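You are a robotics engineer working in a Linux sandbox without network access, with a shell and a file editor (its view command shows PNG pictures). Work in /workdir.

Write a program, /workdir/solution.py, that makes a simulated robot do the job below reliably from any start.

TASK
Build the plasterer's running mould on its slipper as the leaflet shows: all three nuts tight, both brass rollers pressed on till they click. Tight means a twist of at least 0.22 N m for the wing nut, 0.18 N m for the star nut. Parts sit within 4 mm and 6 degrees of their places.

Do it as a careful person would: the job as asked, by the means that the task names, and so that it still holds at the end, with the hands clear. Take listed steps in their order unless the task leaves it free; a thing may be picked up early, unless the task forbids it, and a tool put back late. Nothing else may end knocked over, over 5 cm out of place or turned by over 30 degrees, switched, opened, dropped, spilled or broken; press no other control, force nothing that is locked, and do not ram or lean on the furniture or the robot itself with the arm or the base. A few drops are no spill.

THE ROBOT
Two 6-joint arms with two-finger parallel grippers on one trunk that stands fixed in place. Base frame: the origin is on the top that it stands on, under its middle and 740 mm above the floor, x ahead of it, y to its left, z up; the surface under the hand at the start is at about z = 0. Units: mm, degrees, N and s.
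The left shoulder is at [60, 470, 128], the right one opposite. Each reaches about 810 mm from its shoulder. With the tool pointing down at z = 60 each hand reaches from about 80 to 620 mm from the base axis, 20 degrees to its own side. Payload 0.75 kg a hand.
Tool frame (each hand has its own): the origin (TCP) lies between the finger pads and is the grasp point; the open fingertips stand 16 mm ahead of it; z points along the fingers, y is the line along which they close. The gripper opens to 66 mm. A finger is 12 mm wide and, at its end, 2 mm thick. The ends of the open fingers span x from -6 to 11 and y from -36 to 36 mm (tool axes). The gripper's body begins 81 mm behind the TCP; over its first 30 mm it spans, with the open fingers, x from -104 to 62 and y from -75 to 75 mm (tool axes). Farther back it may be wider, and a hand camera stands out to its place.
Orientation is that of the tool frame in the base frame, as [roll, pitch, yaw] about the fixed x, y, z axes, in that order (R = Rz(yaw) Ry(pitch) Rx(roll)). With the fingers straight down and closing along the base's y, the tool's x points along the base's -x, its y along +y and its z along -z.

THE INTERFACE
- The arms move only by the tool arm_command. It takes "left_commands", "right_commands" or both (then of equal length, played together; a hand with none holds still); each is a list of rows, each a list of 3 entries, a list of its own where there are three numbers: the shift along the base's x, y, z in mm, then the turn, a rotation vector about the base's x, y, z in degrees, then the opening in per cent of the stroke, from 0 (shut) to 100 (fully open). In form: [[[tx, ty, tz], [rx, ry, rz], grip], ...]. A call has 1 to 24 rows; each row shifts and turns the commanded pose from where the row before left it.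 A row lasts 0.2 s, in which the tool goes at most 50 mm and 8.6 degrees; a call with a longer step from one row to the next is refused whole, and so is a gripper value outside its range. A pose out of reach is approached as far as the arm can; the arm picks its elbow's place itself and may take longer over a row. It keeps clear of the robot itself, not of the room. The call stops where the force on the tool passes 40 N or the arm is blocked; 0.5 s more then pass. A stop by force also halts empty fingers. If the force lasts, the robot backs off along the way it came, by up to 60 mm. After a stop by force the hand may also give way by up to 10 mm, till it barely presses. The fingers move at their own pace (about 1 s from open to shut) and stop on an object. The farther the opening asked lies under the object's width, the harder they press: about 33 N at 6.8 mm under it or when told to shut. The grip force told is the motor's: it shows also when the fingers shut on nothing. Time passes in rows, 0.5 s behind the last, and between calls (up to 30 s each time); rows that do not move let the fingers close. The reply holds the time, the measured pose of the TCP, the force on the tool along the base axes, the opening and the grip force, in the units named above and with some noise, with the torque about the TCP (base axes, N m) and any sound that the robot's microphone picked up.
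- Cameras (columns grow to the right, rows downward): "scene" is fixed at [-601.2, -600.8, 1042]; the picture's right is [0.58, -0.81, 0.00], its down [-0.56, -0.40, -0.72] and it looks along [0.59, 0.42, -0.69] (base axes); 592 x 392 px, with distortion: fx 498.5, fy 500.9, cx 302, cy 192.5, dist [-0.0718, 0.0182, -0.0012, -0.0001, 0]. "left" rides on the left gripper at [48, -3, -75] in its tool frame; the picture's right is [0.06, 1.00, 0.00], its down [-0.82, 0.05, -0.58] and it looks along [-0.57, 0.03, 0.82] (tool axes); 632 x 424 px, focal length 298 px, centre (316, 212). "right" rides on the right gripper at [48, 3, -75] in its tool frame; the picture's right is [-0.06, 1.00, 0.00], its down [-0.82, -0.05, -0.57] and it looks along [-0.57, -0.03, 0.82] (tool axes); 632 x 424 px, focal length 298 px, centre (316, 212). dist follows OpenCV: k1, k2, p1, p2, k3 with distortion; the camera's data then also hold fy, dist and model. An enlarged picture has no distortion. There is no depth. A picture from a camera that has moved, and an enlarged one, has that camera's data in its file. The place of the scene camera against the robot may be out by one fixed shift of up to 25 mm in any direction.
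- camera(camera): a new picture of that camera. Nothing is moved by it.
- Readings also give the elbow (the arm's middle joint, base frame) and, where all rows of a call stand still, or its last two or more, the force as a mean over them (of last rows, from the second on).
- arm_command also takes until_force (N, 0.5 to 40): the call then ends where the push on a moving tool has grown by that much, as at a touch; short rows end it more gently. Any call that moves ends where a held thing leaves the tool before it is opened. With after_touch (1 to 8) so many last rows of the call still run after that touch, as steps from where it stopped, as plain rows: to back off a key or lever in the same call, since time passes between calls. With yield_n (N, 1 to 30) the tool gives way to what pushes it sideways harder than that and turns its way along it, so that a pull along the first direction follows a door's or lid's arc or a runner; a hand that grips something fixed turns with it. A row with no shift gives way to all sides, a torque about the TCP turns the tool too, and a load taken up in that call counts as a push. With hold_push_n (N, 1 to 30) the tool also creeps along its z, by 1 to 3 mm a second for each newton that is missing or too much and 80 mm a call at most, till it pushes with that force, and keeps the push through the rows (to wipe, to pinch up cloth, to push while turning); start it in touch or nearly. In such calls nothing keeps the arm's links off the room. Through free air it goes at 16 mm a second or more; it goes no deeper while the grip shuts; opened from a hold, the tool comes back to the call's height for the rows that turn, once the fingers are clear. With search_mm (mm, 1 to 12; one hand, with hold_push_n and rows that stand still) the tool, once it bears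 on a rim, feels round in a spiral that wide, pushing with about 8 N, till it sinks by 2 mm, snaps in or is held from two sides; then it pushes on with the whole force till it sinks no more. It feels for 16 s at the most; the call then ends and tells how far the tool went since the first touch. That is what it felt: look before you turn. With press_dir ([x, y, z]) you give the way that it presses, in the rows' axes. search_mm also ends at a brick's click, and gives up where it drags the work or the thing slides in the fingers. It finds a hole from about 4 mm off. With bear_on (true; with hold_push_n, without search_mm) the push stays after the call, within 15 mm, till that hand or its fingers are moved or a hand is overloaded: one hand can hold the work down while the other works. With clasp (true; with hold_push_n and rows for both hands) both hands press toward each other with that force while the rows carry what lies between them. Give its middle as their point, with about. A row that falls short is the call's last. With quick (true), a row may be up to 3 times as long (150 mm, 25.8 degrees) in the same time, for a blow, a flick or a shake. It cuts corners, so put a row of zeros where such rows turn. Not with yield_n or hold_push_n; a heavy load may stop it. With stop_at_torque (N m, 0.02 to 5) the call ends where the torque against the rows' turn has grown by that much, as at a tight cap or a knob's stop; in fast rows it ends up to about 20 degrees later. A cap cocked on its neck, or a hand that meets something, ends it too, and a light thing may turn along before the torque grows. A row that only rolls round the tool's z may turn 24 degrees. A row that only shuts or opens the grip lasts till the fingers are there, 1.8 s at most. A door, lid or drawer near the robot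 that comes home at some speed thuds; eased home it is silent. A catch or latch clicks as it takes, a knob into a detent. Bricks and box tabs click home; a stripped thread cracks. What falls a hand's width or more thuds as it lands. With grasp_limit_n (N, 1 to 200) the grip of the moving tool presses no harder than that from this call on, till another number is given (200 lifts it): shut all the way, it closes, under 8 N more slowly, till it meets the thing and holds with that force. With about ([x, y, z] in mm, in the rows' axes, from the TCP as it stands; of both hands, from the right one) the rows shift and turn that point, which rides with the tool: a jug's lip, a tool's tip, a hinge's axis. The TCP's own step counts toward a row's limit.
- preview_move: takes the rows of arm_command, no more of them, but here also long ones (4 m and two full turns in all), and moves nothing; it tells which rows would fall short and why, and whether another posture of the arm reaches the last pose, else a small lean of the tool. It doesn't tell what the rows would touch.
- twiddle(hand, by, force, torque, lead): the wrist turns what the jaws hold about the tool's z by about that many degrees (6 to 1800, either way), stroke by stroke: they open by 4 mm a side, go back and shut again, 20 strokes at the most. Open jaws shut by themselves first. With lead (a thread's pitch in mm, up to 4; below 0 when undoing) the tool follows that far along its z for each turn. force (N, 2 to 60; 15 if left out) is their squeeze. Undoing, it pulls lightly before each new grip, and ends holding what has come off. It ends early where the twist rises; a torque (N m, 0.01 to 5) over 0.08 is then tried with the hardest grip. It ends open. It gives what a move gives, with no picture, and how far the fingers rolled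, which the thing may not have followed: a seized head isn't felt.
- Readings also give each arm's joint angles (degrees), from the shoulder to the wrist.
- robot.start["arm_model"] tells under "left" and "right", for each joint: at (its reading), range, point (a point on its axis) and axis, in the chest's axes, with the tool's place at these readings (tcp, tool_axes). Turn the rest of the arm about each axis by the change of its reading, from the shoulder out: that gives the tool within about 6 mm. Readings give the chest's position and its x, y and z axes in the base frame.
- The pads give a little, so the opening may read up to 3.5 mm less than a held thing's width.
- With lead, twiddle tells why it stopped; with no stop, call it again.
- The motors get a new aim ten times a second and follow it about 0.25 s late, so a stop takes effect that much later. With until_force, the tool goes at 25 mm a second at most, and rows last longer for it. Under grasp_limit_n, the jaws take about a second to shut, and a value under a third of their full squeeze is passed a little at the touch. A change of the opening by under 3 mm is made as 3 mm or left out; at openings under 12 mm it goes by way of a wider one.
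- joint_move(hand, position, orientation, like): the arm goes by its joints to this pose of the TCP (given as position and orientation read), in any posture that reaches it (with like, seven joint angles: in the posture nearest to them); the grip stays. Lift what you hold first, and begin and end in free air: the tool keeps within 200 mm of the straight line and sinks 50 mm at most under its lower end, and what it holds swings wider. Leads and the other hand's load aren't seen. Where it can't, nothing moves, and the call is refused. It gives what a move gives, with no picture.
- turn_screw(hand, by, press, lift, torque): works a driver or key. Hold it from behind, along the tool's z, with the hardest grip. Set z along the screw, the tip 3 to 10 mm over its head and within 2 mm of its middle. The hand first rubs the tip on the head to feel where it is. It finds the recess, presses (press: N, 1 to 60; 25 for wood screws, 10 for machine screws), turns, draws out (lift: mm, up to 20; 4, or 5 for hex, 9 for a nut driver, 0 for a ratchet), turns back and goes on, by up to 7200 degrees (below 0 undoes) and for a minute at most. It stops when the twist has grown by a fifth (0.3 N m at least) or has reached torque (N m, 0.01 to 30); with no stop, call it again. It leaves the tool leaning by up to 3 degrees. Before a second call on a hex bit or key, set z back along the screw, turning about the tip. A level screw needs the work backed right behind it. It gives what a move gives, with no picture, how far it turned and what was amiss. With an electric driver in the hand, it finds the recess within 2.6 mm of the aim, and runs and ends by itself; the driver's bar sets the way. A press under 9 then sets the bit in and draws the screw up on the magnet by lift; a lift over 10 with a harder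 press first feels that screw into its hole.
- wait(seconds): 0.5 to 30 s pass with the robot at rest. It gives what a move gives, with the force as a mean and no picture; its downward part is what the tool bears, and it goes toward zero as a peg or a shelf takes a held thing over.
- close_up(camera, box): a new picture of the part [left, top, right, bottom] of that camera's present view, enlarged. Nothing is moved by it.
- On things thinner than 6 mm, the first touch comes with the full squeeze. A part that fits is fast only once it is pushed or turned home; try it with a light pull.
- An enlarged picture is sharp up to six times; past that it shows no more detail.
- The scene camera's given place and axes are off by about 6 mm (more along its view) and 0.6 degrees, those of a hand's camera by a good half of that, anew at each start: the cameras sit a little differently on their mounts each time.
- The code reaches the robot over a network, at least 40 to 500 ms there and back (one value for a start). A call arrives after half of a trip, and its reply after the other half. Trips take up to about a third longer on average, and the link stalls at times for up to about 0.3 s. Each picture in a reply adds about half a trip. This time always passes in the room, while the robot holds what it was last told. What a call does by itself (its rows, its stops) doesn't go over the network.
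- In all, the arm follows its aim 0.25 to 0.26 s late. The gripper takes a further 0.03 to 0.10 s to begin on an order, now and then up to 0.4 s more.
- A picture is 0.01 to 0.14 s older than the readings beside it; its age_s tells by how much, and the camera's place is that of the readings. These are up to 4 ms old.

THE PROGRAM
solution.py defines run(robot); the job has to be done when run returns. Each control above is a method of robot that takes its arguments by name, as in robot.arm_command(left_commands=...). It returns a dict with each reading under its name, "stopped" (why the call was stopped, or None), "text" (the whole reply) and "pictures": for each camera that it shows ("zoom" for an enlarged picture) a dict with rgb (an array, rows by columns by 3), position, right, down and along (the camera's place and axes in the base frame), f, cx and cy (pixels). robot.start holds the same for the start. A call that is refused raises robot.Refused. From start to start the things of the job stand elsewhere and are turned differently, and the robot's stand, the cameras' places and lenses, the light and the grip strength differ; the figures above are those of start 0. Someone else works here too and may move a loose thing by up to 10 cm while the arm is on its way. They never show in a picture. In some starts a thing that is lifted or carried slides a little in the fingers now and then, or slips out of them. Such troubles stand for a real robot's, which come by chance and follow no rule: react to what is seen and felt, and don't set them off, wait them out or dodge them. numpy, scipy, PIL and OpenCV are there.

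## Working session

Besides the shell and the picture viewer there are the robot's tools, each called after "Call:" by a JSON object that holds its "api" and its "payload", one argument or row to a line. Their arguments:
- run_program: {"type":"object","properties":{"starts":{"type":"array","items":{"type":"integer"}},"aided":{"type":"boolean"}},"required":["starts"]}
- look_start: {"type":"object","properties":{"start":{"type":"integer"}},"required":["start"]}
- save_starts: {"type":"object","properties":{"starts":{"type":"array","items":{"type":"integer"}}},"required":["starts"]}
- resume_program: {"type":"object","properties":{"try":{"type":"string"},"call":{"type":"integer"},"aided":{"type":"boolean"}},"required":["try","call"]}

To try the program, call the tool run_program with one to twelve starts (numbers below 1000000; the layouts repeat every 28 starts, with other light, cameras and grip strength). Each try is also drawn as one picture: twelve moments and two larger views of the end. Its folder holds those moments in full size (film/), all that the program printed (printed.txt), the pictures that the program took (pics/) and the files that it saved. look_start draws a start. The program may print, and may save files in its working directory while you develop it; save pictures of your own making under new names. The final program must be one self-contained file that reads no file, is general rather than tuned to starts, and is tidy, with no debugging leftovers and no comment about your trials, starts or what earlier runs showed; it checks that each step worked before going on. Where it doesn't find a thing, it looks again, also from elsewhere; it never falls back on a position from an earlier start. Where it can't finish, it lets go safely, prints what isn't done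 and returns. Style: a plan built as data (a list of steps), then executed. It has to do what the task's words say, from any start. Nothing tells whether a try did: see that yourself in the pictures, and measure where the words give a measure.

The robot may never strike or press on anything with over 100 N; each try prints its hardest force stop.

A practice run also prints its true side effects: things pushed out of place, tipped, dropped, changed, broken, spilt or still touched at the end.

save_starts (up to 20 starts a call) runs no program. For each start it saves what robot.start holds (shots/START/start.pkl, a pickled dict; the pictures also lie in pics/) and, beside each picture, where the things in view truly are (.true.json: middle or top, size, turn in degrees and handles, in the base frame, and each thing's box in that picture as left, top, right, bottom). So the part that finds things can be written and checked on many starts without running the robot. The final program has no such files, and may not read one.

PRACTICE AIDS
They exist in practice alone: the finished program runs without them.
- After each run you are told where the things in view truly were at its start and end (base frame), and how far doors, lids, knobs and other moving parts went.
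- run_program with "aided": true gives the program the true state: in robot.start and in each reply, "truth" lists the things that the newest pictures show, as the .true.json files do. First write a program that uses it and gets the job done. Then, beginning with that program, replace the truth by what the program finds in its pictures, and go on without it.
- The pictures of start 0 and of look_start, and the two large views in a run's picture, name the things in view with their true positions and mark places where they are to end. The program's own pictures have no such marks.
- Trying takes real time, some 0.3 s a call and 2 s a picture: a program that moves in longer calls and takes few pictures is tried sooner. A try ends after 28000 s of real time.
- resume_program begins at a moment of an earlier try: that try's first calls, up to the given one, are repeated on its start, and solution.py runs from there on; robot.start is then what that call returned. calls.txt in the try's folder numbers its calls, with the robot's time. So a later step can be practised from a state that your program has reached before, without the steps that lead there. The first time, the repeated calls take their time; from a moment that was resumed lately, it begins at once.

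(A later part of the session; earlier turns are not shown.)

```bash
cd /workdir && cat src/c_sight.py src/d_belief.py src/e_arm.py
```

```text
# ---------------------------------------------------------------- seeing

class Picture:
    """A picture with its lens. The camera's axes are right, down and along."""

    def __init__(self, data):
        self.rgb = np.ascontiguousarray(data["rgb"])
        self.f = float(data["f"])
        self.centre = np.array([data["cx"], data["cy"]], float) - 0.5
        self.size = np.array(self.rgb.shape[1::-1])
        axes = Rotation.from_matrix(np.array([data["right"], data["down"], data["along"]]).T).as_matrix()
        self.told = pose(data["position"], axes)
        self.smooth = cv2.GaussianBlur(self.rgb.astype(np.float32), (0, 0), 0.6)

    def project(self, camera, points):
        p = at(inv(camera), points)
        return self.centre + self.f * p[..., :2] / np.maximum(p[..., 2:], 1.0), p[..., 2]

    def rays(self, camera, pixels):
        """Base-frame rays, each one unit deep."""
        d = (np.asarray(pixels, float) - self.centre) / self.f
        return np.concatenate([d, np.ones_like(d[..., :1])], -1) @ camera[:3, :3].T

    def on_level(self, camera, pixels, z):
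        rays = self.rays(camera, pixels)
        return camera[:3, 3] + rays * ((z - camera[2, 3]) / np.minimum(rays[..., 2:], -1e-3))

    def holds(self, pixels, margin=0):
        return ((pixels >= margin) & (pixels <= self.size - 1 - margin)).all(-1)


def sample(image, pixels):
    pixels = pixels.astype(np.float32)
    return cv2.remap(image, pixels[..., 0], pixels[..., 1], cv2.INTER_LINEAR, borderMode=cv2.BORDER_REPLICATE)


def cast(bodies, eye, rays):
    """What each ray meets first among (solids, pose) bodies: depth, body, stuff and face normal."""
    depth = np.full(len(rays), np.inf)
    which = np.full(len(rays), -1)
    stuff = np.full(len(rays), BENCH)
    normal = np.tile(Z, (len(rays), 1))
    for k, (solids, T) in enumerate(bodies):
        local, start = rays @ T[:3, :3], at(inv(T), eye)
        directions = unit(local)
        for solid in solids if len(rays) else ():
            away = solid.middle - start
            slack = away @ away - solid.radius ** 2
            near = np.flatnonzero(directions @ away > np.sqrt(slack)) if slack > 0 else np.arange(len(rays))
            if len(near):
                t, face = solid.hit(start, local[near])
                nearer = t < depth[near] - 1e-4
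                near = near[nearer]
                depth[near], which[near], stuff[near] = t[nearer], k, solid.stuff
                normal[near] = solid.normals[face[nearer]] @ T[:3, :3].T
    return depth, which, stuff, normal


class Outline:
    """Points on the edges that a body should show among others, with the stuffs on their near and far sides."""

    def __init__(self, picture, camera, body, others, spacing=4.0):
        eye, found, (solids, T) = camera[:3, 3], [np.zeros((0, 6))], body
        start = at(inv(T), eye)
        for solid in solids:
            front = (solid.normals @ start > solid.offsets)[solid.faces]
            shown = (front[:, 0] != front[:, 1]) | (front[:, 0] & solid.creased)
            edges = np.flatnonzero(front[:, 0] & (solid.faces[:, 0] < 2) if solid.sharp == LIDS else shown)
            if solid.sharp == BLUNT or not len(edges):
                continue
            ends = at(T, solid.corners)[solid.ends[edges]]
            pixels, depth = picture.project(camera, ends)
            length = np.minimum(np.linalg.norm(pixels[:, 1] - pixels[:, 0], axis=1), 1500) * (depth.max(1) > 15)
            counts = np.diff(np.r_[0, np.floor(np.cumsum(length) / spacing + 0.5)]).astype(int)
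            e = np.repeat(np.arange(len(edges)), counts)
            share = (np.arange(len(e)) - np.repeat(np.cumsum(counts) - counts, counts) + 0.5) / counts[e]
            along = ends[e, 1] - ends[e, 0]
            found.append(np.c_[ends[e, 0] + share[:, None] * along, unit(along)])
        found = np.vstack(found)
        found = found[at(inv(camera), found[:, :3])[:, 2] > 15]
        found = found[picture.holds(picture.project(camera, found[:, :3])[0], 4)]
        points, n = found[:, :3], len(found)
        pixels, depth = picture.project(camera, points)
        tangent = unit(picture.project(camera, points + 0.1 * found[:, 3:6])[0] - pixels)
        across = tangent[:, ::-1] * (1, -1)
        probes = pixels + np.array([0, -0.7, 0.7, -2.5, 2.5, -5, 5])[:, None, None] * across
        far, _, stuff, normal = (a.reshape(7, n, *a.shape[1:]) for a in
                                 cast([body] + others, eye, picture.rays(camera, probes.reshape(-1, 2))))
        plain = (stuff[1] == stuff[3]) & (stuff[2] == stuff[4])
        same = (stuff[1] == stuff[2]) & (((normal[1] * normal[2]).sum(1) > 0.6) | np.isin(stuff[1], (BLACK, BRASS, ROBOT)))
        keep = (far[0] > depth - 0.6) & plain & ~same & ((stuff != ROBOT).all(0) | (solids[0].stuff == ROBOT))
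        swap = (far[2] < far[1])[keep, None]
        self.points, self.pixels, self.depth = points[keep], pixels[keep], depth[keep]
        self.across = np.where(swap, -across[keep], across[keep])
        self.stuff = np.where(swap, stuff[2:0:-1, keep].T, stuff[1:3, keep].T)


# Typical log(red / green), log(blue / green) and log brightness of each stuff.
TINTS = np.array([[0.17, -0.38, 5.1], [0.52, -0.43, 4.5], [0.3, -0.4, 4.9], [0.03, -0.05, 4.8], [0.03, -0.05, 4.5],
                  [-0.2, -0.22, 4.5], [0.35, -1.1, 4.7], [0.05, -0.03, 3.4], [0.2, -0.2, 3.2], [0.05, -0.1, 2.8],
                  [0.04, -0.1, 5.3], [0.03, -0.05, 4.8]])
SURE_SHADE = np.isin(np.arange(len(TINTS)), (BLACK, HOLE, ROBOT))


def tints(rgb):
    logs = np.log(rgb + 8.0)
    return np.stack([logs[..., 0] - logs[..., 1], logs[..., 2] - logs[..., 1], np.log(rgb.mean(-1) + 12.0)], -1)


def edge_merit(near, far, stuff):
    """How well the tints on both sides of an edge (points by trials by 3) suit the stuffs there; 0 to 1.
    A thing's own tint with its shadow beyond suits as well, and steel may mirror any colour."""
    change, expected = far - near, TINTS[stuff[:, 1]] - TINTS[stuff[:, 0]]
    shaded = SURE_SHADE[stuff].any(1)
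    colour = expected[:, :2] * ~shaded[:, None]
    size = np.linalg.norm(colour, axis=1)
    hue = (change[..., :2] * unit(colour)[:, None]).sum(-1) / np.clip(0.36 * size, 0.07, 0.2)[:, None]
    shade = np.where(shaded[:, None], change[..., 2] * np.sign(expected[:, 2:]) / 0.6, np.abs(change[..., 2]) / 0.3)
    share = np.where(size > 0.12, 0.65, 0.0)[:, None]
    likeness = np.exp(-((near[..., :2] - TINTS[stuff[:, :1], :2]) ** 2).sum(-1) / 0.06) * ~shaded[:, None]
    shadow = likeness * np.tanh(-change[..., 2] / 0.4)
    mirror = 0.6 * (stuff[:, :1] == STEEL) * np.tanh(np.abs(change[..., 2]) / 0.5)
    return np.maximum(np.maximum(share * np.tanh(hue) + (1 - share) * np.tanh(shade), shadow), mirror)


def edge_profiles(picture, outline, reach):
    """Merit and steepness at half-pixel steps across each outline point."""
    steps = np.arange(-2 * reach - 5, 2 * reach + 6) / 2
    spots = outline.pixels[:, None] + steps[None, :, None] * outline.across[:, None]
    along = (outline.across[:, ::-1] * (1, -1))[:, None]
    rgb = sum(sample(picture.smooth, spots + k * along) for k in (-1.2, 0, 1.2)) / 3
    tint, colour = tints(rgb), rgb - rgb.mean(2, keepdims=True)
    near, far = np.dstack([tint[:, :-10, :2], tint[:, 2:-8, 2]]), np.dstack([tint[:, 10:, :2], tint[:, 8:-2, 2]])
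    slopes = np.dstack([rgb[:, 6:-4] - rgb[:, 4:-6], colour[:, 8:-2] - colour[:, 2:-8]])
    return steps[5:-5], edge_merit(near, far, outline.stuff) * picture.holds(spots[:, 5:-5], 1), np.linalg.norm(slopes, axis=2)


def find_edges(picture, outline, reach):
    """How far across each outline point its edge lies, in pixels, and how clear that edge is."""
    steps, merit, steep = edge_profiles(picture, outline, reach)
    peak = (steep[:, 1:-1] >= steep[:, :-2]) & (steep[:, 1:-1] > steep[:, 2:])
    rating = merit[:, 1:-1] * peak * np.tanh(steep[:, 1:-1] / 12) * (steep[:, 1:-1] / steep.max(1, keepdims=True).clip(1)) ** 0.3
    best = (rating * (1 - 0.4 * (steps[1:-1] / reach) ** 2)).argmax(1)
    rows = np.arange(len(best))
    a, b, c = (steep[rows, best + k] for k in range(3))
    return steps[best + 1] + 0.25 * (a - c) / np.minimum(a - 2 * b + c, -1e-6).clip(None, -np.abs(a - c) / 2), rating[rows, best]


def pixel_rows(picture, camera, points):
    """How each point's column and row change with each base-frame twist of its body."""
    p = at(inv(camera), points)
    g = (np.eye(3)[:2] - (p[:, :2] / p[:, 2:])[:, :, None] * Z) * (picture.f / p[:, 2, None, None]) @ camera[:3, :3].T
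    return np.concatenate([g, np.cross(points[:, None], g)], 2)


def edge_rows(picture, camera, points, across):
    return np.einsum("ni,nij->nj", across, pixel_rows(picture, camera, points))


def seek(picture, outline, spread, rng, tries=1500):
    """The best match of an outline whose pixels move by spread @ z, for z of unit variance: an annealed search."""
    chosen = rng.permutation(len(outline.pixels))[:220]
    pixels, across, stuff = outline.pixels[chosen, None], outline.across[chosen, None], outline.stuff[chosen]
    _, sizes, ways = np.linalg.svd(spread[chosen].reshape(2 * len(chosen), -1), full_matrices=False)
    sizes = sizes / np.sqrt(len(chosen))
    ways, sizes = ways[sizes > 0.3][:9], sizes[sizes > 0.3][:9]
    if not len(sizes):
        return np.zeros(spread.shape[2])
    basis = spread[chosen] @ ways.T
    z = rng.normal(size=(2 * tries, len(sizes))) * 1.15
    z[0] = 0
    gaps = np.geomspace(max(sizes[0] / 3.5, 2.0), 1.3, 6)
    for gap in gaps:
        tint = tints(cv2.GaussianBlur(picture.smooth, (0, 0), 0.45 * gap))
        spots = pixels + (basis @ z.T).transpose(0, 2, 1)
        merit = edge_merit(sample(tint, spots - gap * across), sample(tint, spots + gap * across), stuff)
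        score = np.where(picture.holds(spots), merit, 0.3).mean(0) - 0.004 * (z ** 2).sum(1)
        best = z[np.argsort(-score)[:tries // 25]]
        jitter = np.minimum(0.8 * gap / sizes, 0.7) * rng.uniform(0.15, 1, (tries, 1))
        z = np.vstack([best, best[rng.integers(len(best), size=tries)] + rng.normal(size=(tries, len(sizes))) * jitter])
    return best[0] @ ways


Match = namedtuple("Match", "step weight pull quality count")


def match(picture, camera, body, others, spread, rng):
    """Fit a body to a picture's edges, by a step from its pose that has the covariance spread beforehand.
    Gives that step, the information (weight and pull) that the edges hold about it, and the share of them that was seen."""
    solids, T = body
    step, root, prior = np.zeros(6), np.linalg.cholesky(spread), np.linalg.inv(spread)

    def outline(spacing):
        return Outline(picture, camera, (solids, T @ nudge(step)), others, spacing)

    edges = outline(6.0)
    if len(edges.points) < 8:
        return None
    scale = picture.f / np.median(edges.depth)
    spacing = np.clip(len(edges.points) / 40, 2.5, 12)
    for share in (1.0, 0.3):
        swing = pixel_rows(picture, camera, edges.points) @ twists(T @ nudge(step)) @ root * share
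        if len(swing) >= 8 and np.sqrt((swing ** 2).sum((1, 2)).mean()) > 2.0:
            step = step + share * root @ seek(picture, edges, swing, rng)
            edges = outline(spacing)
    blur = np.hypot(0.45, 0.12 * scale)
    for reach in (7, 5, 4, 3.5):
        edges = outline(spacing)
        if len(edges.points) < 12:
            return None
        offsets, clear = find_edges(picture, edges, int(np.ceil(reach * blur)))
        rows = edge_rows(picture, camera, edges.points, edges.across) @ twists(T @ nudge(step))
        change = np.zeros(6)
        for width in (0.7 * reach, 0.5 * reach, 0.4 * reach):
            misses = (offsets - rows @ change) / blur
            weights = clear / (1 + (misses / width) ** 2) ** 2 / blur ** 2 * min(1, 40 / len(rows))
            weight = rows.T @ (rows * weights[:, None])
            change = np.linalg.solve(weight + prior, rows.T @ (weights * offsets) - prior @ step)
        step = step + change
    telling = np.where((edges.stuff[:, 0] == edges.stuff[:, 1]) | (edges.stuff == GLINT).any(1), 0.3, 1.0)
    quality = float(np.average((clear > 0.25) & (np.abs(misses) < 2), weights=telling))
    return Match(step, weight, (weight + prior) @ step, quality, telling.sum())


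# ---------------------------------------------------------------- what is known

class Belief:
    """One Gaussian estimate of the arms' errors, the cameras' mounts and the things' poses."""

    def __init__(self):
        self.cov, self.members = np.zeros((0, 0)), []

    def enrol(self, member, spreads):
        self.members.append(member)
        self.cov = block_diag(self.cov, np.diag(np.square(spreads)))
        return slice(len(self.cov) - len(spreads), len(self.cov))

    def between(self, body, frame):
        """How the unknowns move a body against a frame, as steps in the body's own axes."""
        return np.linalg.solve(twists(body.pose), body.rows() - (0 if frame is None else frame.rows()))

    def spread(self, body, frame, play=(0.12, 0.12, 0.12, 0.06, 0.06, 0.06)):
        rows = self.between(body, frame)
        return rows @ self.cov @ rows.T + np.diag(np.square(play))

    def learn(self, body, frame, spread, found):
        """Take in a match of the body against the frame, in rounds, since the step may be a large one."""
        rows = self.between(body, frame)
        play = spread - rows @ self.cov @ rows.T
        step = (spread - play) @ np.linalg.solve(np.eye(6) + found.weight @ spread, found.pull)
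        wanted = inv(frame.pose) @ body.pose @ nudge(step)
        miss = step + play @ np.linalg.solve(np.eye(6) + found.weight @ spread, found.pull)
        for _ in range(3):
            change = self.cov @ rows.T @ np.linalg.solve(rows @ self.cov @ rows.T + play, miss)
            for member in self.members:
                member.correct(change[member.slots])
            rows, miss = self.between(body, frame), step_of(inv(body.pose) @ frame.pose @ wanted)
        lever = self.cov @ rows.T
        self.cov -= lever @ np.linalg.solve(np.eye(6) + found.weight @ (rows @ lever + play), found.weight) @ lever.T
        self.cov = (self.cov + self.cov.T) / 2


class Body:
    """Solids that rest on the bench (no parent), on another body or in a hand."""

    def __init__(self, belief, name, solids):
        self.belief, self.name, self.solids = belief, name, solids
        self.parent, self.local, self.placed = None, np.eye(4), False
        self.slots = belief.enrol(self, np.zeros(6))

    @property
    def known(self):
        return self.placed and getattr(self.parent, "known", True)

    @property
    def pose(self):
        return self.local if self.parent is None else self.parent.pose @ self.local

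    @property
    def shape(self):
        return self.solids, self.pose

    def rows(self):
        rows = np.zeros((6, len(self.belief.cov))) if self.parent is None else self.parent.rows()
        rows[:, self.slots] += twists(self.pose)
        return rows

    def correct(self, step):
        """Go by a screw motion, and leave the doubt about the pose as it was for the parent."""
        change = pose(turn(step[3:] / 2) @ step[:3], turn(step[3:]))
        self.local = self.local @ change
        carry, cov = np.linalg.solve(twists(change), twists(np.eye(4))), self.belief.cov
        cov[self.slots] = carry @ cov[self.slots]
        cov[:, self.slots] = cov[:, self.slots] @ carry.T

    def put(self, parent, T, spreads, frame=None):
        """Start afresh from this pose, unsure by the spreads along and about a frame's axes."""
        self.parent, self.placed = parent, True
        self.local = T if parent is None else inv(parent.pose) @ T
        self.belief.cov[self.slots] = self.belief.cov[:, self.slots] = 0
        self.loosen(spreads, frame)

    def lose(self):
        """Keep its pose only as a hint of where to look for it."""
        self.put(None, self.pose, np.zeros(6))
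        self.placed = False

    def loosen(self, spreads, frame=None):
        root = np.diag(np.array(spreads, float))
        if frame is not None:
            root = np.linalg.solve(twists(self.pose), twists(frame) @ root)
        self.belief.cov[self.slots, self.slots] += root @ root.T


# ---------------------------------------------------------------- an arm

class Trouble(Exception):
    """A step didn't go as planned; the things named with it have to be found anew."""

    def __init__(self, text, *lost):
        super().__init__(text)
        self.lost = lost


OPEN = 66.1
JOINT_ERROR = (1.0, 1.0, 1.0, 2.5, 2.5, 2.5)
BASE_ERROR = (4.0, 3.0, 1.5)
DRIFT = np.array([0.8, 0.8, 0.8, 0.2, 0.2, 0.2])
STIFFNESS = np.array([43.0, 265.0, 227.0, 10.4, 37.0, 10.4])
MOUNT_ERROR = (3.5, 3.5, 3.5, 0.35, 0.35, 0.35)
HAND_SKIN, LINK_SKIN = skin(HAND, 12), skin(LINK, 24)
FINGER_SKIN = np.vstack([skin(finger_shape(8)[0::4], 4.5), skin(finger_shape(8), 10)])


def finger_skin(opening):
    return FINGER_SKIN + np.outer(np.sign(FINGER_SKIN[:, 1]), Y) * (opening - 8) / 2


def give(q):
    """How far each joint's aim lies off its reading by gravity, and how much more either way by friction."""
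    forearm = np.sin(np.radians(q[1] + q[2]))
    sag = -np.array([0, 0.97 * np.sin(np.radians(q[1] + 31)) + 0.33 * forearm, 0.39 * forearm, 0, 0, 0])
    return sag, np.array([0.16, 0.11 + 0.64 * abs(sag[1]), 0.48, 0.13, 0.19, 0.14])


def reading(reply, side):
    axes = Rotation.from_euler("xyz", reply[side + "_orientation"], degrees=True).as_matrix()
    return pose(reply[side + "_position"], axes)


class Arm:
    """An arm: where it truly is for its readings, and how to get it somewhere in spite of its friction."""

    def __init__(self, cell, side):
        self.cell, self.side, self.belief = cell, side, cell.belief
        self.sign = 1 if side == "left" else -1
        self.shoulder = np.array([60.0, 470.0 * self.sign, 128.0])
        self.errors = np.zeros(15)
        self.slots = self.belief.enrol(self, np.r_[JOINT_ERROR, BASE_ERROR, DRIFT])
        start = cell.robot.start
        self.read = reading(start, side)
        self.q = inverse(self.shoulder, self.read)
        self.aim = inverse(self.shoulder, pose(self.read[:3, 3] + 5 * Z, downward(0)))
        self.doubt = np.full(6, 0.05)
        self.opening = self.grip = OPEN
        self.load, self.clamp, self.short = None, 0.0, False
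        self.fingers = Body(self.belief, "fingers", finger_shape(OPEN))
        self.fingers.put(self, self.pose, np.zeros(6))
        self.view = Picture(start["pictures"][side])
        self.mount = inv(self.read) @ self.view.told
        self.camera = Body(self.belief, "camera", [])
        self.camera.put(self, self.pose @ self.mount, MOUNT_ERROR)

    def chain(self, q):
        T, points, axes = forward(self.shoulder + self.errors[6:9], q + self.errors[:6])
        return T @ nudge(self.errors[9:]), points, axes

    @property
    def pose(self):
        return self.chain(self.q)[0]

    def joints(self, T):
        """The readings at which the tool truly has this pose."""
        return inverse(self.shoulder + self.errors[6:9], T @ inv(nudge(self.errors[9:]))) - self.errors[:6]

    def rows(self):
        T, points, axes = self.chain(self.q)
        rows = np.zeros((6, len(self.belief.cov)))
        rows[:, self.slots] = np.c_[np.radians(np.c_[np.cross(points, axes), axes].T), np.eye(6)[:, :3], twists(T)]
        return rows

    def correct(self, step):
        self.errors += step

    def links(self, q):
        """The poses of the tool, the forearm and the upper arm."""
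        T, points, axes = self.chain(q)
        poses = [T]
        for a, b in ((points[2], points[3]), (points[1], points[2])):
            poses.append(pose(a, np.c_[unit(b - a), axes[1], np.cross(unit(b - a), axes[1])]))
        return poses

    def spare(self, q, opening):
        """How far the hand stays outside the zone that the robot keeps clear round its own shoulder."""
        T = forward(self.shoulder, q)[0]
        if norm(T[:2, 3] - self.shoulder[:2]) > 330:
            return 100.0
        points = at(T, np.vstack([finger_skin(opening), HAND_SKIN]))
        out = np.linalg.norm(points[:, :2] - self.shoulder[:2], axis=1)
        return float(np.hypot(out, 1.33 * (points[:, 2] - 47).clip(0)).min() - 109)

    def shapes(self):
        tool, forearm, upper = self.links(self.q)
        return [(self.fingers.solids, tool), (HAND, tool), (LINK, forearm), (LINK, upper)]

    def note(self, read, opening=None):
        """Take a new reading. What was learnt of the error near the last pose fades with the way gone."""
        step = step_of(inv(self.read) @ read)
        keep = np.exp(-norm(step[:3]) / 500 - norm(step[3:]) / 150)
        drift = slice(self.slots.stop - 6, self.slots.stop)
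        self.errors[9:] *= keep
        self.belief.cov[drift] *= keep
        self.belief.cov[:, drift] *= keep
        self.belief.cov[drift, drift] += np.diag(DRIFT ** 2 * (1 - keep ** 2))
        self.read, self.q = read, inverse(self.shoulder, read)
        if opening is not None and opening != self.opening:
            self.opening, self.fingers.solids = opening, finger_shape(opening)

    def snap(self, box=None):
        robot = self.cell.robot
        reply = robot.camera(camera=self.side) if box is None else robot.close_up(camera=self.side, box=box)
        picture = Picture(reply["pictures"][self.side if box is None else "zoom"])
        self.note(picture.told @ inv(self.mount))
        return picture

    def send(self, rows, **options):
        """Play (shift, turn) rows at the present grip; gives the last reply."""
        share = float(np.clip(100 * self.grip / OPEN, 0, 100))
        rows = [[[float(v) for v in shift], [float(v) for v in spin], share] for shift, spin in rows]
        for done in range(0, len(rows), 24):
            reply = self.cell.call("arm_command", **{self.side + "_commands": rows[done:done + 24]}, **options)
            if reply["stopped"]:
                break
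        self.short = "out of reach" in reply["text"]
        for arm in self.cell.arms if reply["stopped"] else [self] * self.short:
            arm.aim, arm.doubt = arm.q + give(arm.q)[0] * (not reply["stopped"]), np.full(6, 0.5)
        if self.load is not None and (self.opening < 0.6 * self.clamp - 1 or "left the tool" in str(reply["stopped"])):
            thing, self.load = self.load, None
            raise Trouble("the %s slipped out of the fingers" % thing.name, thing)
        return reply

    def pause(self, rows=1, **options):
        return self.send([(np.zeros(3), np.zeros(3))] * rows, **options)

    def set_grip(self, width, **options):
        self.grip = width
        return self.pause(**options)

    def strain(self, force, point):
        """The degrees by which each joint's aim has to lead for a force at a point of the tool's frame."""
        T, points, axes = self.chain(self.q)
        return np.degrees(np.cross(axes, at(T, point) - points) @ force / 1000 / STIFFNESS)

    def follow(self, path, pace=30.0, free=True, push=np.zeros(6), **options):
        """Go through joint readings, leading each joint by its sag, its friction and a push.
        A free move shows where the robot's aim really lies."""
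        last, aims, way = self.q, [self.aim], np.zeros(6)
        for q in path:
            going = np.abs(q - last) > 0.05
            way = np.where(going, np.sign(q - last), way)
            last = np.where(going, q, last)
            sag, play = give(q)
            aims.append(q + sag + way * (play - 0.04) + push)
        poses = [forward(self.shoulder, aims[0])[0]]
        for a, b in zip(aims, aims[1:]):
            count = int(np.abs(b - a).max() > 0.005)
            new = []
            while count:
                new = [forward(self.shoulder, a + (b - a) * k / count)[0] for k in range(1, count + 1)]
                steps = np.array([step_of(inv(A) @ B) for A, B in zip(poses[-1:] + new, new)])
                excess = max(np.linalg.norm(steps[:, :3], axis=1).max() / pace, np.linalg.norm(steps[:, 3:], axis=1).max() / 8.3)
                if excess <= 1:
                    break
                count = int(count * excess) + 1
            poses += new
        self.aim = aims[-1]
        before = poses[max(len(poses) - 2, 0)]
        easing = (0.55, 0.87) if norm(before[:3, 3] - poses[-1][:3, 3]) > 14 else ()
        poses = (poses[:-1] or poses) + [blend(before, poses[-1], share) for share in easing] + poses[-1:]
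        reply = self.send([(B[:3, 3] - A[:3, 3], turn_of(B[:3, :3] @ A[:3, :3].T)) for A, B in zip(poses, poses[1:])], **options)
        self.doubt += 0.001 + 0.0003 * np.abs(aims[-1] - aims[0]).max()
        if free and not reply["stopped"] and not self.short:
            miss = self.q - path[-1]
            gain = self.doubt / (self.doubt + 0.035) * ((way != 0) | (np.abs(miss) > 0.15))
            self.aim = self.aim + gain * np.clip(miss, -2, 2)
            self.doubt = self.doubt * (1 - gain) + 0.1 * miss ** 2 * (np.abs(miss) > 0.5)
        return reply

    def bear(self, force, point=(3.15, 0, 15.5)):
        """Push with a force from where the hand stands; with none, it stands easy."""
        lead = self.strain(np.array(force, float), point)
        lead += np.clip(4 * lead, -1, 1) * give(self.q)[1]
        return self.follow([self.q], free=False, push=lead)

    def roll(self, by, rate=23.0, **options):
        """Turn the hand round its own axis by the last joint alone."""
        count, axis = int(abs(by) / rate) + 1, forward(self.shoulder, self.aim)[0][:3, 2]
        self.aim = self.aim + np.eye(6)[5] * by
        return self.send([(np.zeros(3), axis * by / count)] * count, **options)

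    def straight(self, T, spacing=8.0):
        """Joint readings along the straight way to a pose."""
        start = self.pose
        step = step_of(inv(start) @ T)
        count = int(max(norm(step[:3]) / spacing, norm(step[3:]) / 6)) + 1
        return [np.clip(self.joints(blend(start, T, k / count)), JOINT_LOW, JOINT_HIGH) for k in range(1, count + 1)]

    def line(self, T, pace=12.0, **options):
        return self.follow(self.straight(T, 0.8 * pace), pace + 8, **options)

    def settle(self, T, within=0.8, point=(0, 0, 8), tries=8):
        """Ease a point of the tool's frame to where the pose has it; tells whether it got there."""
        for left in range(tries, -1, -1):
            miss = at(T, point) - at(self.pose, point)
            if norm(miss * (1, 1, 0.6)) < within and norm(turn_of(T[:3, :3] @ self.pose[:3, :3].T)) < 0.5 + within:
                return True
            if left:
                self.line(T)
        return False
```

```bash
cd /workdir && cat src/f_cell.py; cat src/f_scout.py | head -150
```

```text
# ---------------------------------------------------------------- the work cell

SHAPES = {"slipper": slipper_shape(), "stock": stock_shape(), "template": template_shape(), "brace": brace_shape(),
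          "washer": washer_shape(), "wing nut": wing_shape(), "star nut": star_shape(), "roller": roller_shape(),
          "tray": tray_shape(), "socket": socket_shape(), "hanger": hanger_shape(), "leaflet": leaflet_shape()}
SKINS = {kind: skin(solids, 30 if kind == "leaflet" else 7) for kind, solids in SHAPES.items()}
PAIRED = ("brace", "washer", "wing nut", "roller")
SIZE_ERROR = 0.4
TRUNK = (trunk_shape(), np.eye(4))


class Cell:
    """The robot among the things: looking at them, and moving between them without touching any."""

    def __init__(self, robot):
        self.robot, self.belief, self.rng = robot, Belief(), np.random.default_rng(0)
        self.left, self.right = self.arms = Arm(self, "left"), Arm(self, "right")
        self.things = [Body(self.belief, kind, solids) for kind, solids in SHAPES.items()
                       for _ in range(2 if kind in PAIRED else 1)]
        for arm in self.arms:
            self.fit(arm.view, arm, arm.fingers)

    def all(self, kind):
        return [thing for thing in self.things if thing.name == kind]

    def one(self, kind):
        return self.all(kind)[0]

    def other(self, arm):
        return self.right if arm is self.left else self.left

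    def call(self, control, **arguments):
        reply = getattr(self.robot, control)(**arguments)
        for arm in self.arms:
            arm.note(reading(reply, arm.side), reply[arm.side + "_opening"])
        return reply

    def around(self, arm, *skip):
        """The shapes of all that is in an arm's way."""
        return ([thing.shape for thing in self.things if thing.known and thing not in skip]
                + self.other(arm).shapes() + [TRUNK])

    def landmarks(self, thing):
        """The larger things near a thing, which show where a camera is."""
        return [body for body in self.things if body.name in ("slipper", "tray", "stock", "brace")
                and body is not thing and body.known and not isinstance(body.parent, Arm)
                and norm(body.pose[:3, 3] - thing.pose[:3, 3]) < 200]

    # ---- looking

    def measure(self, picture, arm, thing, slack=np.zeros(6), hint=np.zeros((6, 6)), more=()):
        """Match a thing, and more solids with it, in a picture; a hint is information that narrows the search."""
        others = self.around(arm, thing) + ([] if thing is arm.fingers else [arm.fingers.shape])
        sight = at(inv(thing.pose), arm.camera.pose[:3, 3]) * SIZE_ERROR / np.ptp(SKINS.get(thing.name, [0, 400]), axis=0).max()
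        spread = self.belief.spread(thing, arm.camera) + np.diag(np.square(slack))
        spread[:3, :3] += np.outer(sight, sight)
        narrowed = np.linalg.inv(np.linalg.inv(spread) + hint)
        return match(picture, arm.camera.pose, (thing.solids + list(more), thing.pose), others, narrowed, self.rng), spread

    def fit(self, picture, arm, thing, slack=None):
        """Learn a thing's pose from a picture. True if it is seen, False if it is missed, None if it is out of sight.
        With a slack it is also looked for that much farther off."""
        found, spread = self.measure(picture, arm, thing)
        if found is None or found.count < 15:
            return None
        surprise = found.step @ np.linalg.solve(spread, found.step)
        good = found.quality >= 0.6 and surprise < min(6 + found.count / 8, 20)
        if slack is not None and (not good or found.quality < 0.8):
            wider, wide = self.measure(picture, arm, thing, np.array(slack, float))
            if wider is not None and wider.count >= 15 and wider.quality >= max(0.6, found.quality + 0.12 * good):
                thing.loosen(slack)
                found, spread, good = wider, wide, True
        if good:
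            self.belief.learn(thing, arm.camera, spread, found)
        return good

    def frame(self, arm, points):
        """The box of a hand camera's view round some points; None where enlarging would gain little."""
        p = at(inv(arm.camera.pose), points)
        size = arm.view.size.astype(float)
        pixels = arm.view.project(arm.camera.pose, points)[0]
        share = max((np.ptp(pixels, axis=0) / size).max() * 1.25, arm.view.f / np.median(p[:, 2]) / 5.5, 1 / 6)
        if share > 0.8 or p[:, 2].min() < 20:
            return None
        middle = np.clip((pixels.min(0) + pixels.max(0)) / 2, size * share / 2, size * (1 - share / 2))
        return [int(v) for v in np.r_[middle - size * share / 2, middle + size * share / 2]]

    def look(self, arm, things, points=None, slacks={}):
        """Take a picture, enlarged round the points if given, and fit the things in it in turn."""
        picture = arm.snap(None if points is None else self.frame(arm, points))
        return {thing: self.fit(picture, arm, thing, slacks.get(thing)) for thing in things if thing.known}

    # ---- keeping clear

    def room(self, arm, path, obstacles, opening=None, load=None, within=25.0, floor=0.0):
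        """The least gaps that an arm keeps along joint readings: that of fingers and load, and that of the rest."""
        opening = arm.opening if opening is None else opening
        tips = np.vstack([finger_skin(opening)] + ([] if load is None else [load]))
        poses = [arm.links(q) for q in path]
        groups = (np.vstack([at(p[0], tips) for p in poses]),
                  np.vstack([at(p[0], HAND_SKIN) for p in poses] + [at(p[1], LINK_SKIN) for p in poses]))
        fingers, rest = (min(gaps(points, obstacles, within).min(), points[:, 2].min() - floor) for points in groups)
        return np.array([fingers, min(rest, 9 + min(arm.spare(q, opening) for q in path))])

    def sweep(self, arm, a, b):
        count = int(np.abs((b - a) * (9, 9, 6, 5, 5, 2)).sum() / 14) + 2
        return np.linspace(a, b, count)

    def raised(self, arm, q):
        """Ways of getting higher from a posture: straight up, or by the shoulder alone."""
        T, ways = arm.chain(q)[0], [(0.0, q)]
        for rise in (25, 50, 80, 115, 155, 200, 260):
            up = arm.joints(moved(T, Z * rise))
            if joint_room(up) > -0.1 and np.abs(up - q).max() < 75:
                ways.append((rise, up))
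            swung = q - np.eye(6)[1] * np.degrees(rise / max(norm(T[:2, 3] - arm.shoulder[:2]), 200))
            if joint_room(swung) > -0.1:
                ways.append((1.3 * rise + 10, swung))
        return ways

    def route(self, arm, goal):
        """Joint readings that lead to the goal clear of everything, as low as can be; None if there are none."""
        obstacles = self.around(arm, arm.load)
        load = None if arm.load is None else at(arm.load.local, SKINS[arm.load.name])
        start = np.clip(arm.q, JOINT_LOW, JOINT_HIGH)
        wanted = np.array([14.0, 16.0])
        ends = [np.minimum(self.room(arm, [q], obstacles, load=load) - 1.5, wanted) for q in (start, goal)]
        known = {}

        def clear(a, b, least):
            key = (a.tobytes(), b.tobytes(), least.tobytes())
            if key not in known:
                steps = self.sweep(arm, a, b)
                known[key] = all((self.room(arm, steps[k::4], obstacles, load=load, within=16) >= least).all()
                                 for k in (2, 0, 1, 3) if len(steps) > k)
            return known[key]

        pairs = sorted(((ra + rb, a, b) for ra, a in self.raised(arm, start) for rb, b in self.raised(arm, goal)),
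                       key=lambda pair: pair[0])
        for margin in (wanted, 0.4 * wanted):
            for rise, a, b in pairs:
                least = np.minimum(margin, np.minimum(ends[0] if a is start else margin, ends[1] if b is goal else margin))
                if norm((b - a) * (9, 9, 6, 5, 5, 2)) > 90:
                    least = np.maximum(least, 0.6 * margin)
                if clear(start, a, np.minimum(ends[0], margin)) and clear(b, goal, np.minimum(ends[1], margin)) and clear(a, b, least):
                    return [a, b, goal]
        for _ in range(150):
            _, a, b = pairs[self.rng.integers(len(pairs))]
            via = np.clip((a + b) / 2 + self.rng.normal(size=6) * (15, 15, 20, 25, 25, 25) - (0, 12, 0, 0, 0, 0), JOINT_LOW, JOINT_HIGH)
            least = np.minimum(0.5 * wanted, np.minimum(*ends))
            if all(clear(p, q, least) for p, q in ((start, a), (b, goal), (a, via), (via, b))):
                return [a, via, b, goal]
        return None

    def travel(self, arm, T):
        goal = np.clip(arm.joints(T), JOINT_LOW, JOINT_HIGH)
        path = self.route(arm, goal)
        if path is None and not self.parked(self.other(arm)):
            self.park(self.other(arm))
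            path = self.route(arm, goal)
        if path is None:
            raise Trouble("the %s arm has no clear way" % arm.side)
        reply = arm.follow(path)
        if reply["stopped"] or norm(arm.pose[:3, 3] - T[:3, 3]) > 25:
            near = [thing for thing in self.things if thing.name in PAIRED + ("star nut",) and thing.known
                    and thing.parent is None and norm((thing.pose - arm.pose)[:3, 3]) < 150]
            raise Trouble("the %s arm was held up on its way" % arm.side, *near)

    def home(self, arm):
        return pose((330, 400 * arm.sign, 300), downward(-30 * arm.sign))

    def parked(self, arm):
        return norm(arm.pose[:3, 3] - self.home(arm)[:3, 3]) < 40

    def park(self, arm):
        if not self.parked(arm):
            path = self.route(arm, arm.joints(self.home(arm)))
            if path is None:
                raise Trouble("the %s arm can't get out of the way" % arm.side)
            arm.follow(path)

    def reaches(self, arm, T):
        """Whether the robot itself finds a pose clear of its own body, with a little to spare."""
        q = arm.joints(T)
        if arm.spare(q, arm.opening) > 18:
            return True
        sag, play = give(q)
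        aim = q + sag + play * np.sign(q - arm.joints(moved(T, Z * 5)))
        poses = [forward(arm.shoulder, a)[0] for a in np.linspace(arm.aim, aim, 5)]
        poses[-1] = moved(poses[-1], unit((arm.shoulder - poses[-1][:3, 3]) * (1, 1, 0)) * 1.5)
        rows = [[[float(v) for v in B[:3, 3] - A[:3, 3]], [float(v) for v in turn_of(B[:3, :3] @ A[:3, :3].T)], 100.0]
                for A, B in zip(poses, poses[1:])]
        return "4" not in self.robot.preview_move(**{arm.side + "_commands": rows})["text"].split("(")[0]

    def viewpoints(self, arm, points, distance, slopes=(25, 40, 55, 70, 85), liking=lambda ray: 0.0):
        """Tool poses from which a hand's camera sees some points, the best first."""
        points = np.atleast_2d(points)
        middle, obstacles, rated = points.mean(0), self.around(arm, arm.load), []
        for heading in range(0, 360, 15):
            for slope in slopes:
                ray = turn(Z * heading) @ turn(Y * slope) @ X
                for far in (distance, 1.3 * distance):
                    for axes, cost in ((downward(heading, slope - 55), 0.0), (downward(heading + 180, 125 - slope), 0.3)):
                        T = pose(middle - far * ray - axes @ arm.camera.local[:3, 3], axes)
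                        q = arm.joints(T)
                        if joint_room(q) > 1 and q[2] > 30 and T[2, 3] > 35:
                            cost += far / distance + np.abs(q - arm.q).max() / 300 + abs(q[3]) / 150 - liking(ray)
                            rated.append((cost, len(rated), T, q))
        best = []
        for cost, _, T, q in sorted(rated)[:90]:
            eye = at(T, arm.camera.local[:3, 3])
            depth = cast(obstacles + [(arm.fingers.solids, T)], eye, unit(points - eye))[0]
            hidden = (depth < np.linalg.norm(points - eye, axis=1) - 14).mean()
            if hidden < 0.7 and self.room(arm, [q], obstacles).min() >= 20:
                best.append((cost + 4 * hidden, len(best), T))
            if len(best) >= 12:
                break
        return [T for _, _, T in sorted(best)]

    def go_and_see(self, arm, points, distance, **wishes):
        for T in self.viewpoints(arm, points, distance, **wishes)[:4]:
            if self.route(arm, arm.joints(T)) is not None and self.reaches(arm, T):
                self.travel(arm, T)
                arm.pause(2)
                return True
        return False


# ---------------------------------------------------------------- finding things

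# Mean and scatter of the tints by which stuffs are told apart at first sight, and the stuffs that look alike.
HUES = {BENCH: ((0.16, -0.28, 5.1), (0.05, 0.08, 0.3)), WOOD: ((0.42, -0.36, 4.6), (0.09, 0.1, 0.45)),
        STEEL: ((0.04, -0.07, 5.0), (0.08, 0.09, 0.45)), GREEN: ((-0.14, -0.18, 4.6), (0.06, 0.07, 0.6)),
        BRASS: ((0.27, -0.85, 4.8), (0.2, 0.3, 0.6)), BLACK: ((0.06, -0.05, 3.7), (0.07, 0.08, 0.6))}
ALIKE = np.array([BENCH, WOOD, WOOD, STEEL, STEEL, GREEN, BRASS, BLACK, BLACK, BLACK, STEEL, STEEL])
LOOKS = {"slipper": (WOOD,), "tray": (GREEN,), "leaflet": (STEEL,), "stock": (WOOD, GREEN), "template": (STEEL, GREEN),
         "brace": (WOOD,), "star nut": (BLACK, STEEL), "roller": (BRASS,), "washer": (STEEL,), "wing nut": (STEEL,)}
HOLDERS = {"stock": ("socket", 22.0), "template": ("hanger", 14.0)}
SYMMETRY = {"washer": 10, "roller": 10, "wing nut": 180, "star nut": 60}
PEGS = np.array([(-28.0, 40.0, 18.0), (-28.0, -40.0, 18.0)])
WORKSPACE = np.array([(-70.0, -520.0), (550.0, 520.0)])
MIRRORING = ("washer", "wing nut")
FACING = ("slipper", "tray", "leaflet")
# Poses of the left hand, above all things, to look round from: x, y, z, heading and lean. The right one's mirror them.
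FIRST_VIEWS = [(260, 280, 310, 180, -5), (270, 200, 310, -110, 0), (250, 300, 310, -35, -10)]
VIEW_RANGE = (160, 90, 310, -180, -30), (380, 340, 330, 180, 10)
SPOTS = np.array([(x, y, 10.0) for x in range(-50, 441, 20) for y in range(-420, 421, 20)])
ANYWHERE = (150, 150, 0.1, 0.05, 0.05, 40)


def in_workspace(points):
    return ((points[..., :2] > WORKSPACE[0]) & (points[..., :2] < WORKSPACE[1])).all(-1)


def allowed(kind, places, headings):
    """Whether a thing may stand so: within the robot's workspace, and the large ones facing it."""
    return in_workspace(places) & (np.abs(wrap(headings)) < (60 if kind in FACING else 181))


def over(body, points):
    """Whether points are over the board that a tray or slipper is."""
    return (np.abs(at(inv(body.pose), points))[..., :2] < body.solids[0].high[:2]).all(-1)


def likeness(tint, stuffs):
    """For each pixel, the chance that it shows one of these stuffs."""
    odds = {stuff: (1 + (((tint - mean) / scatter) ** 2).sum(-1) / 8) ** -5.5 / np.prod(scatter)
            for stuff, (mean, scatter) in HUES.items()}
    return sum(odds[stuff] for stuff in stuffs) / sum(odds.values())


def strangeness(tint, expected):
    """For each pixel, how unlike it is to the others that should show the same stuff; 0 to 1."""
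    usual = np.zeros_like(tint)
    for stuff in np.unique(expected):
        usual[expected == stuff] = np.median(tint[expected == stuff], 0)
    return 1 - np.exp(-(((tint - usual) / (0.12, 0.12, 0.55)) ** 2).sum(-1))


def spread_out(points, count):
    """So many of some points, each as far as can be from those before."""
    chosen, far = [], np.linalg.norm(points - points.mean(0), axis=1)
    for _ in range(count):
        chosen.append(points[far.argmax()])
        far = np.minimum(far if len(chosen) > 1 else np.inf, np.linalg.norm(points - chosen[-1], axis=1))
    return np.array(chosen)


def pins_down(found):
    """Whether a match leaves a thing no way to slide on its support."""
    planar = found.weight[np.ix_((0, 1, 5), (0, 1, 5))] + np.diag((1e-4, 1e-4, 1e-2))
    return np.linalg.eigvalsh(np.linalg.inv(planar)[:2, :2]).max() < 0.7 ** 2


class Scout:
    """Finding the things whose places aren't known."""

    def __init__(self, cell):
        self.cell, self.credit = cell, dict.fromkeys(cell.things, 0)
        self.chances = {thing: np.ones(len(SPOTS)) for thing in cell.things}

    def missing(self, kinds=LOOKS):
        return [thing for kind in kinds for thing in self.cell.all(kind) if not thing.placed]

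    def sought(self):
        """The missing things that can be looked for: small ones only once all that they may lie on is known."""
        return [thing for thing in self.missing() if thing.name not in SYMMETRY or len(self.supports(thing.name)) == 2]

    def odds(self, thing):
        """How likely a missing thing is to be at each spot."""
        tray, odds = self.cell.one("tray"), self.chances[thing]
        if thing.name in MIRRORING and tray.known:
            odds = odds * (1 + 100 * over(tray, SPOTS))
        return odds / odds.sum()

    def supports(self, kind):
        return [body for body in map(self.cell.one, ("tray", "slipper")) if body.known and kind in SYMMETRY]

    def stances(self, kind, places):
        """The poses in which a thing rests at some (x, y, heading). A washer may sit on a peg or lean against it."""
        T = np.tile(np.eye(4), (len(places), 1, 1))
        T[:, :3, :3] = Rotation.from_rotvec(places[:, 2:] * Z, degrees=True).as_matrix()
        T[:, :2, 3], T[:, 2, 3] = places[:, :2], HOLDERS.get(kind, (None, 0.0))[1]
        for body in self.supports(kind):
            T[over(body, T[:, :3, 3]), 2, 3] = body.solids[0].high[2]
            for peg in at(body.pose, PEGS) if (kind, body.name) == ("washer", "tray") else ():
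                away = (T[:, :3, 3] - peg) * (1, 1, 0)
                far = np.linalg.norm(away, axis=1)
                leans = far < 17.6
                tilt = np.interp(far[leans], (11.5, 13.5, 15.1, 17.6), (38, 33, 30, 26.4))
                T[leans, :3, :3] = Rotation.from_rotvec(np.cross(Z, unit(away[leans])) * tilt[:, None], degrees=True).as_matrix()
                T[leans, :3, 3] += unit(away[leans]) * (11.5 - far[leans, None]).clip(0) + np.outer(11.25 * np.sin(np.radians(tilt)), Z)
                T[far < 6] = pose(peg)
        return T

    def propose(self, picture, arm, kind, stride=3):
        """Poses in which a thing would best account for colours that nothing known accounts for: (score, pose)."""
        cell, camera, rng = self.cell, arm.camera.pose, self.cell.rng
        grid = np.stack(np.meshgrid(*(np.arange(1, n, stride) for n in picture.size)), -1)
        rays = picture.rays(camera, grid.reshape(-1, 2))
        depth, _, stuff, _ = cast(cell.around(arm) + [arm.fingers.shape], camera[:3, 3], rays)
        robot = cv2.dilate(np.uint8(stuff == ROBOT).reshape(grid.shape[:2]), np.ones((5, 5))).ravel() > 0
        tint, explained = tints(picture.smooth[1::stride, 1::stride]).reshape(-1, 3), np.isin(ALIKE[stuff], LOOKS[kind]) | robot
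        own = strangeness(tint, stuff) if kind in MIRRORING else likeness(tint, LOOKS[kind])
        own = np.clip(1.6 * own - 0.1, 0, 1) if kind not in MIRRORING else own
        ground = picture.on_level(camera, grid.reshape(-1, 2), 0)
        explained |= (stuff == BENCH) & ~in_workspace(ground)
        value, own = (2 * own - 1) * ~explained, own * np.where(explained, 0.3, 1.0)
        holder, foot = HOLDERS.get(kind, (None, 0.0))
        points = SKINS[kind] if holder is None else np.vstack([SKINS[kind], SKINS[holder]])
        points, size = spread_out(points, 60), np.ptp(points, axis=0).max()
        points += unit(points.mean(0) - points) * min(size / 25, 5)
        circle = np.array([turn(Z * a)[:2, 0] for a in range(0, 360, 20)])

        def rate(places):
            T = self.stances(kind, places)
            pixels, far = picture.project(camera, points @ T[:, :3, :3].transpose(0, 2, 1) + T[:, None, :3, 3])
            middle = pixels.mean(1, keepdims=True)
            halo = middle + 1.3 * np.abs(pixels - middle).max((1, 2), keepdims=True) * circle
            within, round_it = ((p.clip(0, picture.size - 3) / stride).astype(int) @ (1, grid.shape[1]) for p in (pixels, halo))
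            shown = picture.holds(pixels) * (far < depth[within] + 8) * (far > 20)
            score = (value[within] * shown).mean(1) - own[round_it].mean(1) * (1.0 if size < 60 else 0.3)
            return score * allowed(kind, places, places[:, 2]) * (shown.mean(1) > (0.25 if kind == "leaflet" else 0.4))

        seeds = np.flatnonzero((value > 0.3) & (rays[:, 2] < -0.15))
        if not len(seeds):
            return []
        seeds, headings = rng.choice(seeds, 40000), rng.uniform(-180, 180, 40000)
        offsets = Rotation.from_rotvec(np.outer(headings, Z), degrees=True).apply(rng.choice(points, len(seeds)))
        heights = offsets[:, 2] + foot + 8 * (kind in SYMMETRY) * rng.random(len(seeds))
        spots = camera[:3, 3] + rays[seeds] * ((heights - camera[2, 3]) / rays[seeds, 2])[:, None] - offsets
        places = np.c_[spots[:, :2], headings]
        places = places[allowed(kind, places, headings)][:5000]
        if not len(places):
            return []
        places = places[np.argsort(-rate(places))]
```

```bash
cd /workdir && cat src/f_scout.py | tail -n +151
```

```text
        bins = np.floor(places / (size / 3, size / 3, 360 if kind in SYMMETRY else 45))
        places = places[np.sort(np.unique(bins, axis=0, return_index=True)[1])[:60]]
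        for reach in (1.0, 0.7, 0.5, 0.3, 0.2, 0.1):
            trials = places[:, None] + rng.normal(size=(len(places), 16, 3)) * (size / 8, size / 8, 20) * reach
            trials[:, 0] = places
            scores = rate(trials.reshape(-1, 3)).reshape(-1, 16)
            places = trials[np.arange(len(places)), scores.argmax(1)]
        best, solid = [], [body.shape for body in cell.things if body.known] + [TRUNK]
        for score, T in sorted(zip(scores.max(1), self.stances(kind, places)), key=lambda pair: -pair[0]):
            like = [U for _, U in best if norm(T[:3, 3] - U[:3, 3]) < size / 4
                    and abs(wrap(heading_of(T) - heading_of(U), SYMMETRY.get(kind, 360))) < 35]
            if score > 0.05 and not like and (gaps(at(T, points), solid, 1) < -2).mean() < 0.15:
                best.append((score, T))
        return best

    def suppose(self, thing, T):
        """Note a thing as standing somewhere near this pose, in its holder if it has one."""
        if thing.name in HOLDERS:
            holder = self.cell.one(HOLDERS[thing.name][0])
            holder.put(None, T, ANYWHERE)
            thing.put(holder, T, (0.7, 0.7, 0.5, 0.5, 0.5, 0.7))
        elif tilt_of(T) > 5:
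            thing.put(None, T, (150, 150, 1, 3, 3, 1), pose(T[:3, 3]))
        else:
            thing.put(None, T, ANYWHERE)

    def try_at(self, picture, arm, thing, T):
        """Match a thing near a pose without noting anything; gives the pose tried last, the match and its spread."""
        size = np.ptp(SKINS[thing.name], axis=0).max()
        for narrow in (1.0, 0.4):
            self.suppose(thing, T)
            ray = unit(at(inv(T), arm.camera.pose[:3, 3]))
            hint = block_diag((np.eye(3) - np.outer(ray, ray)) / (2 + size / 25) ** 2, np.diag((0, 0, (15 if size < 60 else 7) ** -2.0)))
            found, spread = self.cell.measure(picture, arm, thing, hint=hint / narrow ** 2, more=thing.parent.solids if thing.parent else ())
            for body in [thing.parent] * (thing.name in HOLDERS) + [thing]:
                body.lose()
            if narrow < 1 or found is None or found.quality < 0.4 or found.count < 30:
                return T, found, spread
            seen = picture.project(arm.camera.pose, at(T, found.step[:3]))[0]
            place = np.r_[picture.on_level(arm.camera.pose, seen, T[2, 3])[:2], heading_of(T @ nudge(found.step))]
            T = self.stances(thing.name, place[None])[0]

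    def spot(self, picture, arm, thing):
        """Look for a thing in a picture and note it if it is clearly there. Gives the (score, pose) that looked likely."""
        twins = [twin.pose[:3, 3] for twin in self.cell.all(thing.name) if twin.known]
        likely = [(score, T) for score, T in self.propose(picture, arm, thing.name)
                  if all(norm(T[:3, 3] - twin) > 20 for twin in twins)]
        likely = [(score, T) for score, T in likely[:6] if score > 0.5 * likely[0][0]]
        tried = []
        for score, T in likely:
            T, found, spread = self.try_at(picture, arm, thing, T)
            log('   spot', thing.name, 'score %.2f' % score, step_of(T), found and 'q %.2f n %d' % (found.quality, found.count), found and found.step)
            telling = found is not None and found.count >= (35 if thing.name in SYMMETRY else 80) and pins_down(found)
            if telling and allowed(thing.name, T[:2, 3], heading_of(T)):
                tried.append((found.quality - 2 / found.count, len(tried), T, found, spread))
        if tried:
            quality, _, T, found, spread = max(tried)
            rivals = [other + 0.12 for other, _, U, _, _ in tried if thing.name not in PAIRED + tuple(SYMMETRY)
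                      and abs(wrap(heading_of(U) - heading_of(T))) > 35]
            if quality > max([0.6 if thing.name == "tray" else 0.7] + rivals):
                self.suppose(thing, T)
                self.cell.belief.learn(thing, arm.camera, spread, found)
                self.credit[thing] = 0
                log('   FOUND', thing.name, step_of(thing.pose))
        return likely

    def shown(self, arm, T, picture):
        """For each spot, the chance that a thing there is made out in such a picture from this tool pose."""
        camera = T @ arm.camera.local
        pixels, depth = picture.project(camera, SPOTS)
        away = SPOTS - camera[:3, 3]
        far = np.linalg.norm(away, axis=1)
        bodies = [thing.shape for thing in self.cell.things if thing.known] + [TRUNK, (arm.fingers.solids, T)]
        clear = cast(bodies, camera[:3, 3], unit(away))[0] > far - 30
        return picture.holds(pixels, 25) * (depth > 20) * clear * np.minimum(0.6 * picture.f / far, 0.8)

    def search(self, picture, arm):
        """Fit the known things in a picture, drop those that it belies, and look for the missing ones.
        Gives the places, the likeliest first, where a small one may be."""
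        for thing in [thing for kind in LOOKS for thing in self.cell.all(kind) if thing.known]:
            self.credit[thing] += {True: 2, None: 0, False: -1}[self.cell.fit(picture, arm, thing)]
            if self.credit[thing] < -1 and thing.parent is not self.cell.one("slipper") and thing is not arm.load:
                self.lose(thing)
        hints, missed = [], set()
        for thing in self.missing():
            if thing.name not in missed and thing in self.sought():
                likely = self.spot(picture, arm, thing)
                if not thing.known:
                    missed.add(thing.name)
                    nearness = [np.linalg.norm(SPOTS - T[:3, 3], axis=1) < 30 for _, T in likely]
                    hints += [(score * self.odds(thing)[near].sum(), T[:3, 3]) for (score, T), near in zip(likely, nearness)
                              if thing.name in SYMMETRY and score > 0.3]
        shown = self.shown(arm, arm.pose, picture)
        for thing in self.missing(missed):
            self.chances[thing] *= 1 - shown
        return [place for _, place in sorted(hints, key=lambda hint: -hint[0])]

    def lose(self, thing):
        """Note that a thing isn't where it was, though likely not far off."""
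        log('LOST', thing.name, step_of(thing.pose))
        self.chances[thing] = 1 + 200 * np.exp(-(np.linalg.norm((SPOTS - thing.pose[:3, 3])[:, :2], axis=1) / 90) ** 2)
        thing.lose()

    def scan(self, arm, T):
        """Search a hand's whole view from a pose, and enlarged parts of it where small things may be."""
        cell, tray, enlarged = self.cell, self.cell.one("tray"), []
        cell.park(cell.other(arm))
        if arm.load is None and arm.grip < OPEN:
            arm.set_grip(OPEN)
        cell.travel(arm, T)
        arm.pause(2)
        picture = arm.snap()
        hints = self.search(picture, arm)
        if tray.known and self.missing(MIRRORING):
            hints.insert(0, tray.pose[:3, 3])
        for place in hints:
            wanted = any(thing.name in SYMMETRY for thing in self.sought()) and len(enlarged) < 3
            shown = picture.holds(picture.project(arm.camera.pose, place)[0], 10)
            if wanted and shown and all(norm(place - other) > 55 for other in enlarged):
                enlarged.append(place)
                self.search(arm.snap(cell.frame(arm, place + np.vstack([np.eye(3), -np.eye(3)]) * (70, 70, 20))), arm)

    @staticmethod
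    def view(arm, x, y, z, heading, lean):
        return pose((x, y * arm.sign, z), downward(heading * arm.sign, lean))

    def find(self, kinds=LOOKS, views=14):
        """Look round, each time from where the most is to be hoped for, till no thing of these kinds is missing."""
        cell = self.cell
        for _ in range(views):
            if not self.missing(kinds):
                break
            odds = sum(self.odds(thing) for thing in self.sought())
            poses = [(arm, self.view(arm, *view)) for arm in cell.arms for view in cell.rng.uniform(*VIEW_RANGE, (30, 5))]
            poses = [(arm, T) for arm, T in poses if joint_room(arm.joints(T)) > 3]
            self.scan(*max(poses, key=lambda view: odds @ self.shown(*view, view[0].view) * (0.8 if cell.parked(view[0]) else 1)))

    def survey(self):
        """Find all things, from several sides even if fewer would do, since that also shows the arms' errors."""
        cell = self.cell
        for arm in cell.arms:
            arm.line(moved(arm.pose, Z * max(310 - arm.pose[2, 3], 0)), 25)
        for arm in (cell.right, cell.left):
            for view in FIRST_VIEWS:
                self.scan(arm, self.view(arm, *view))
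        self.find()
```

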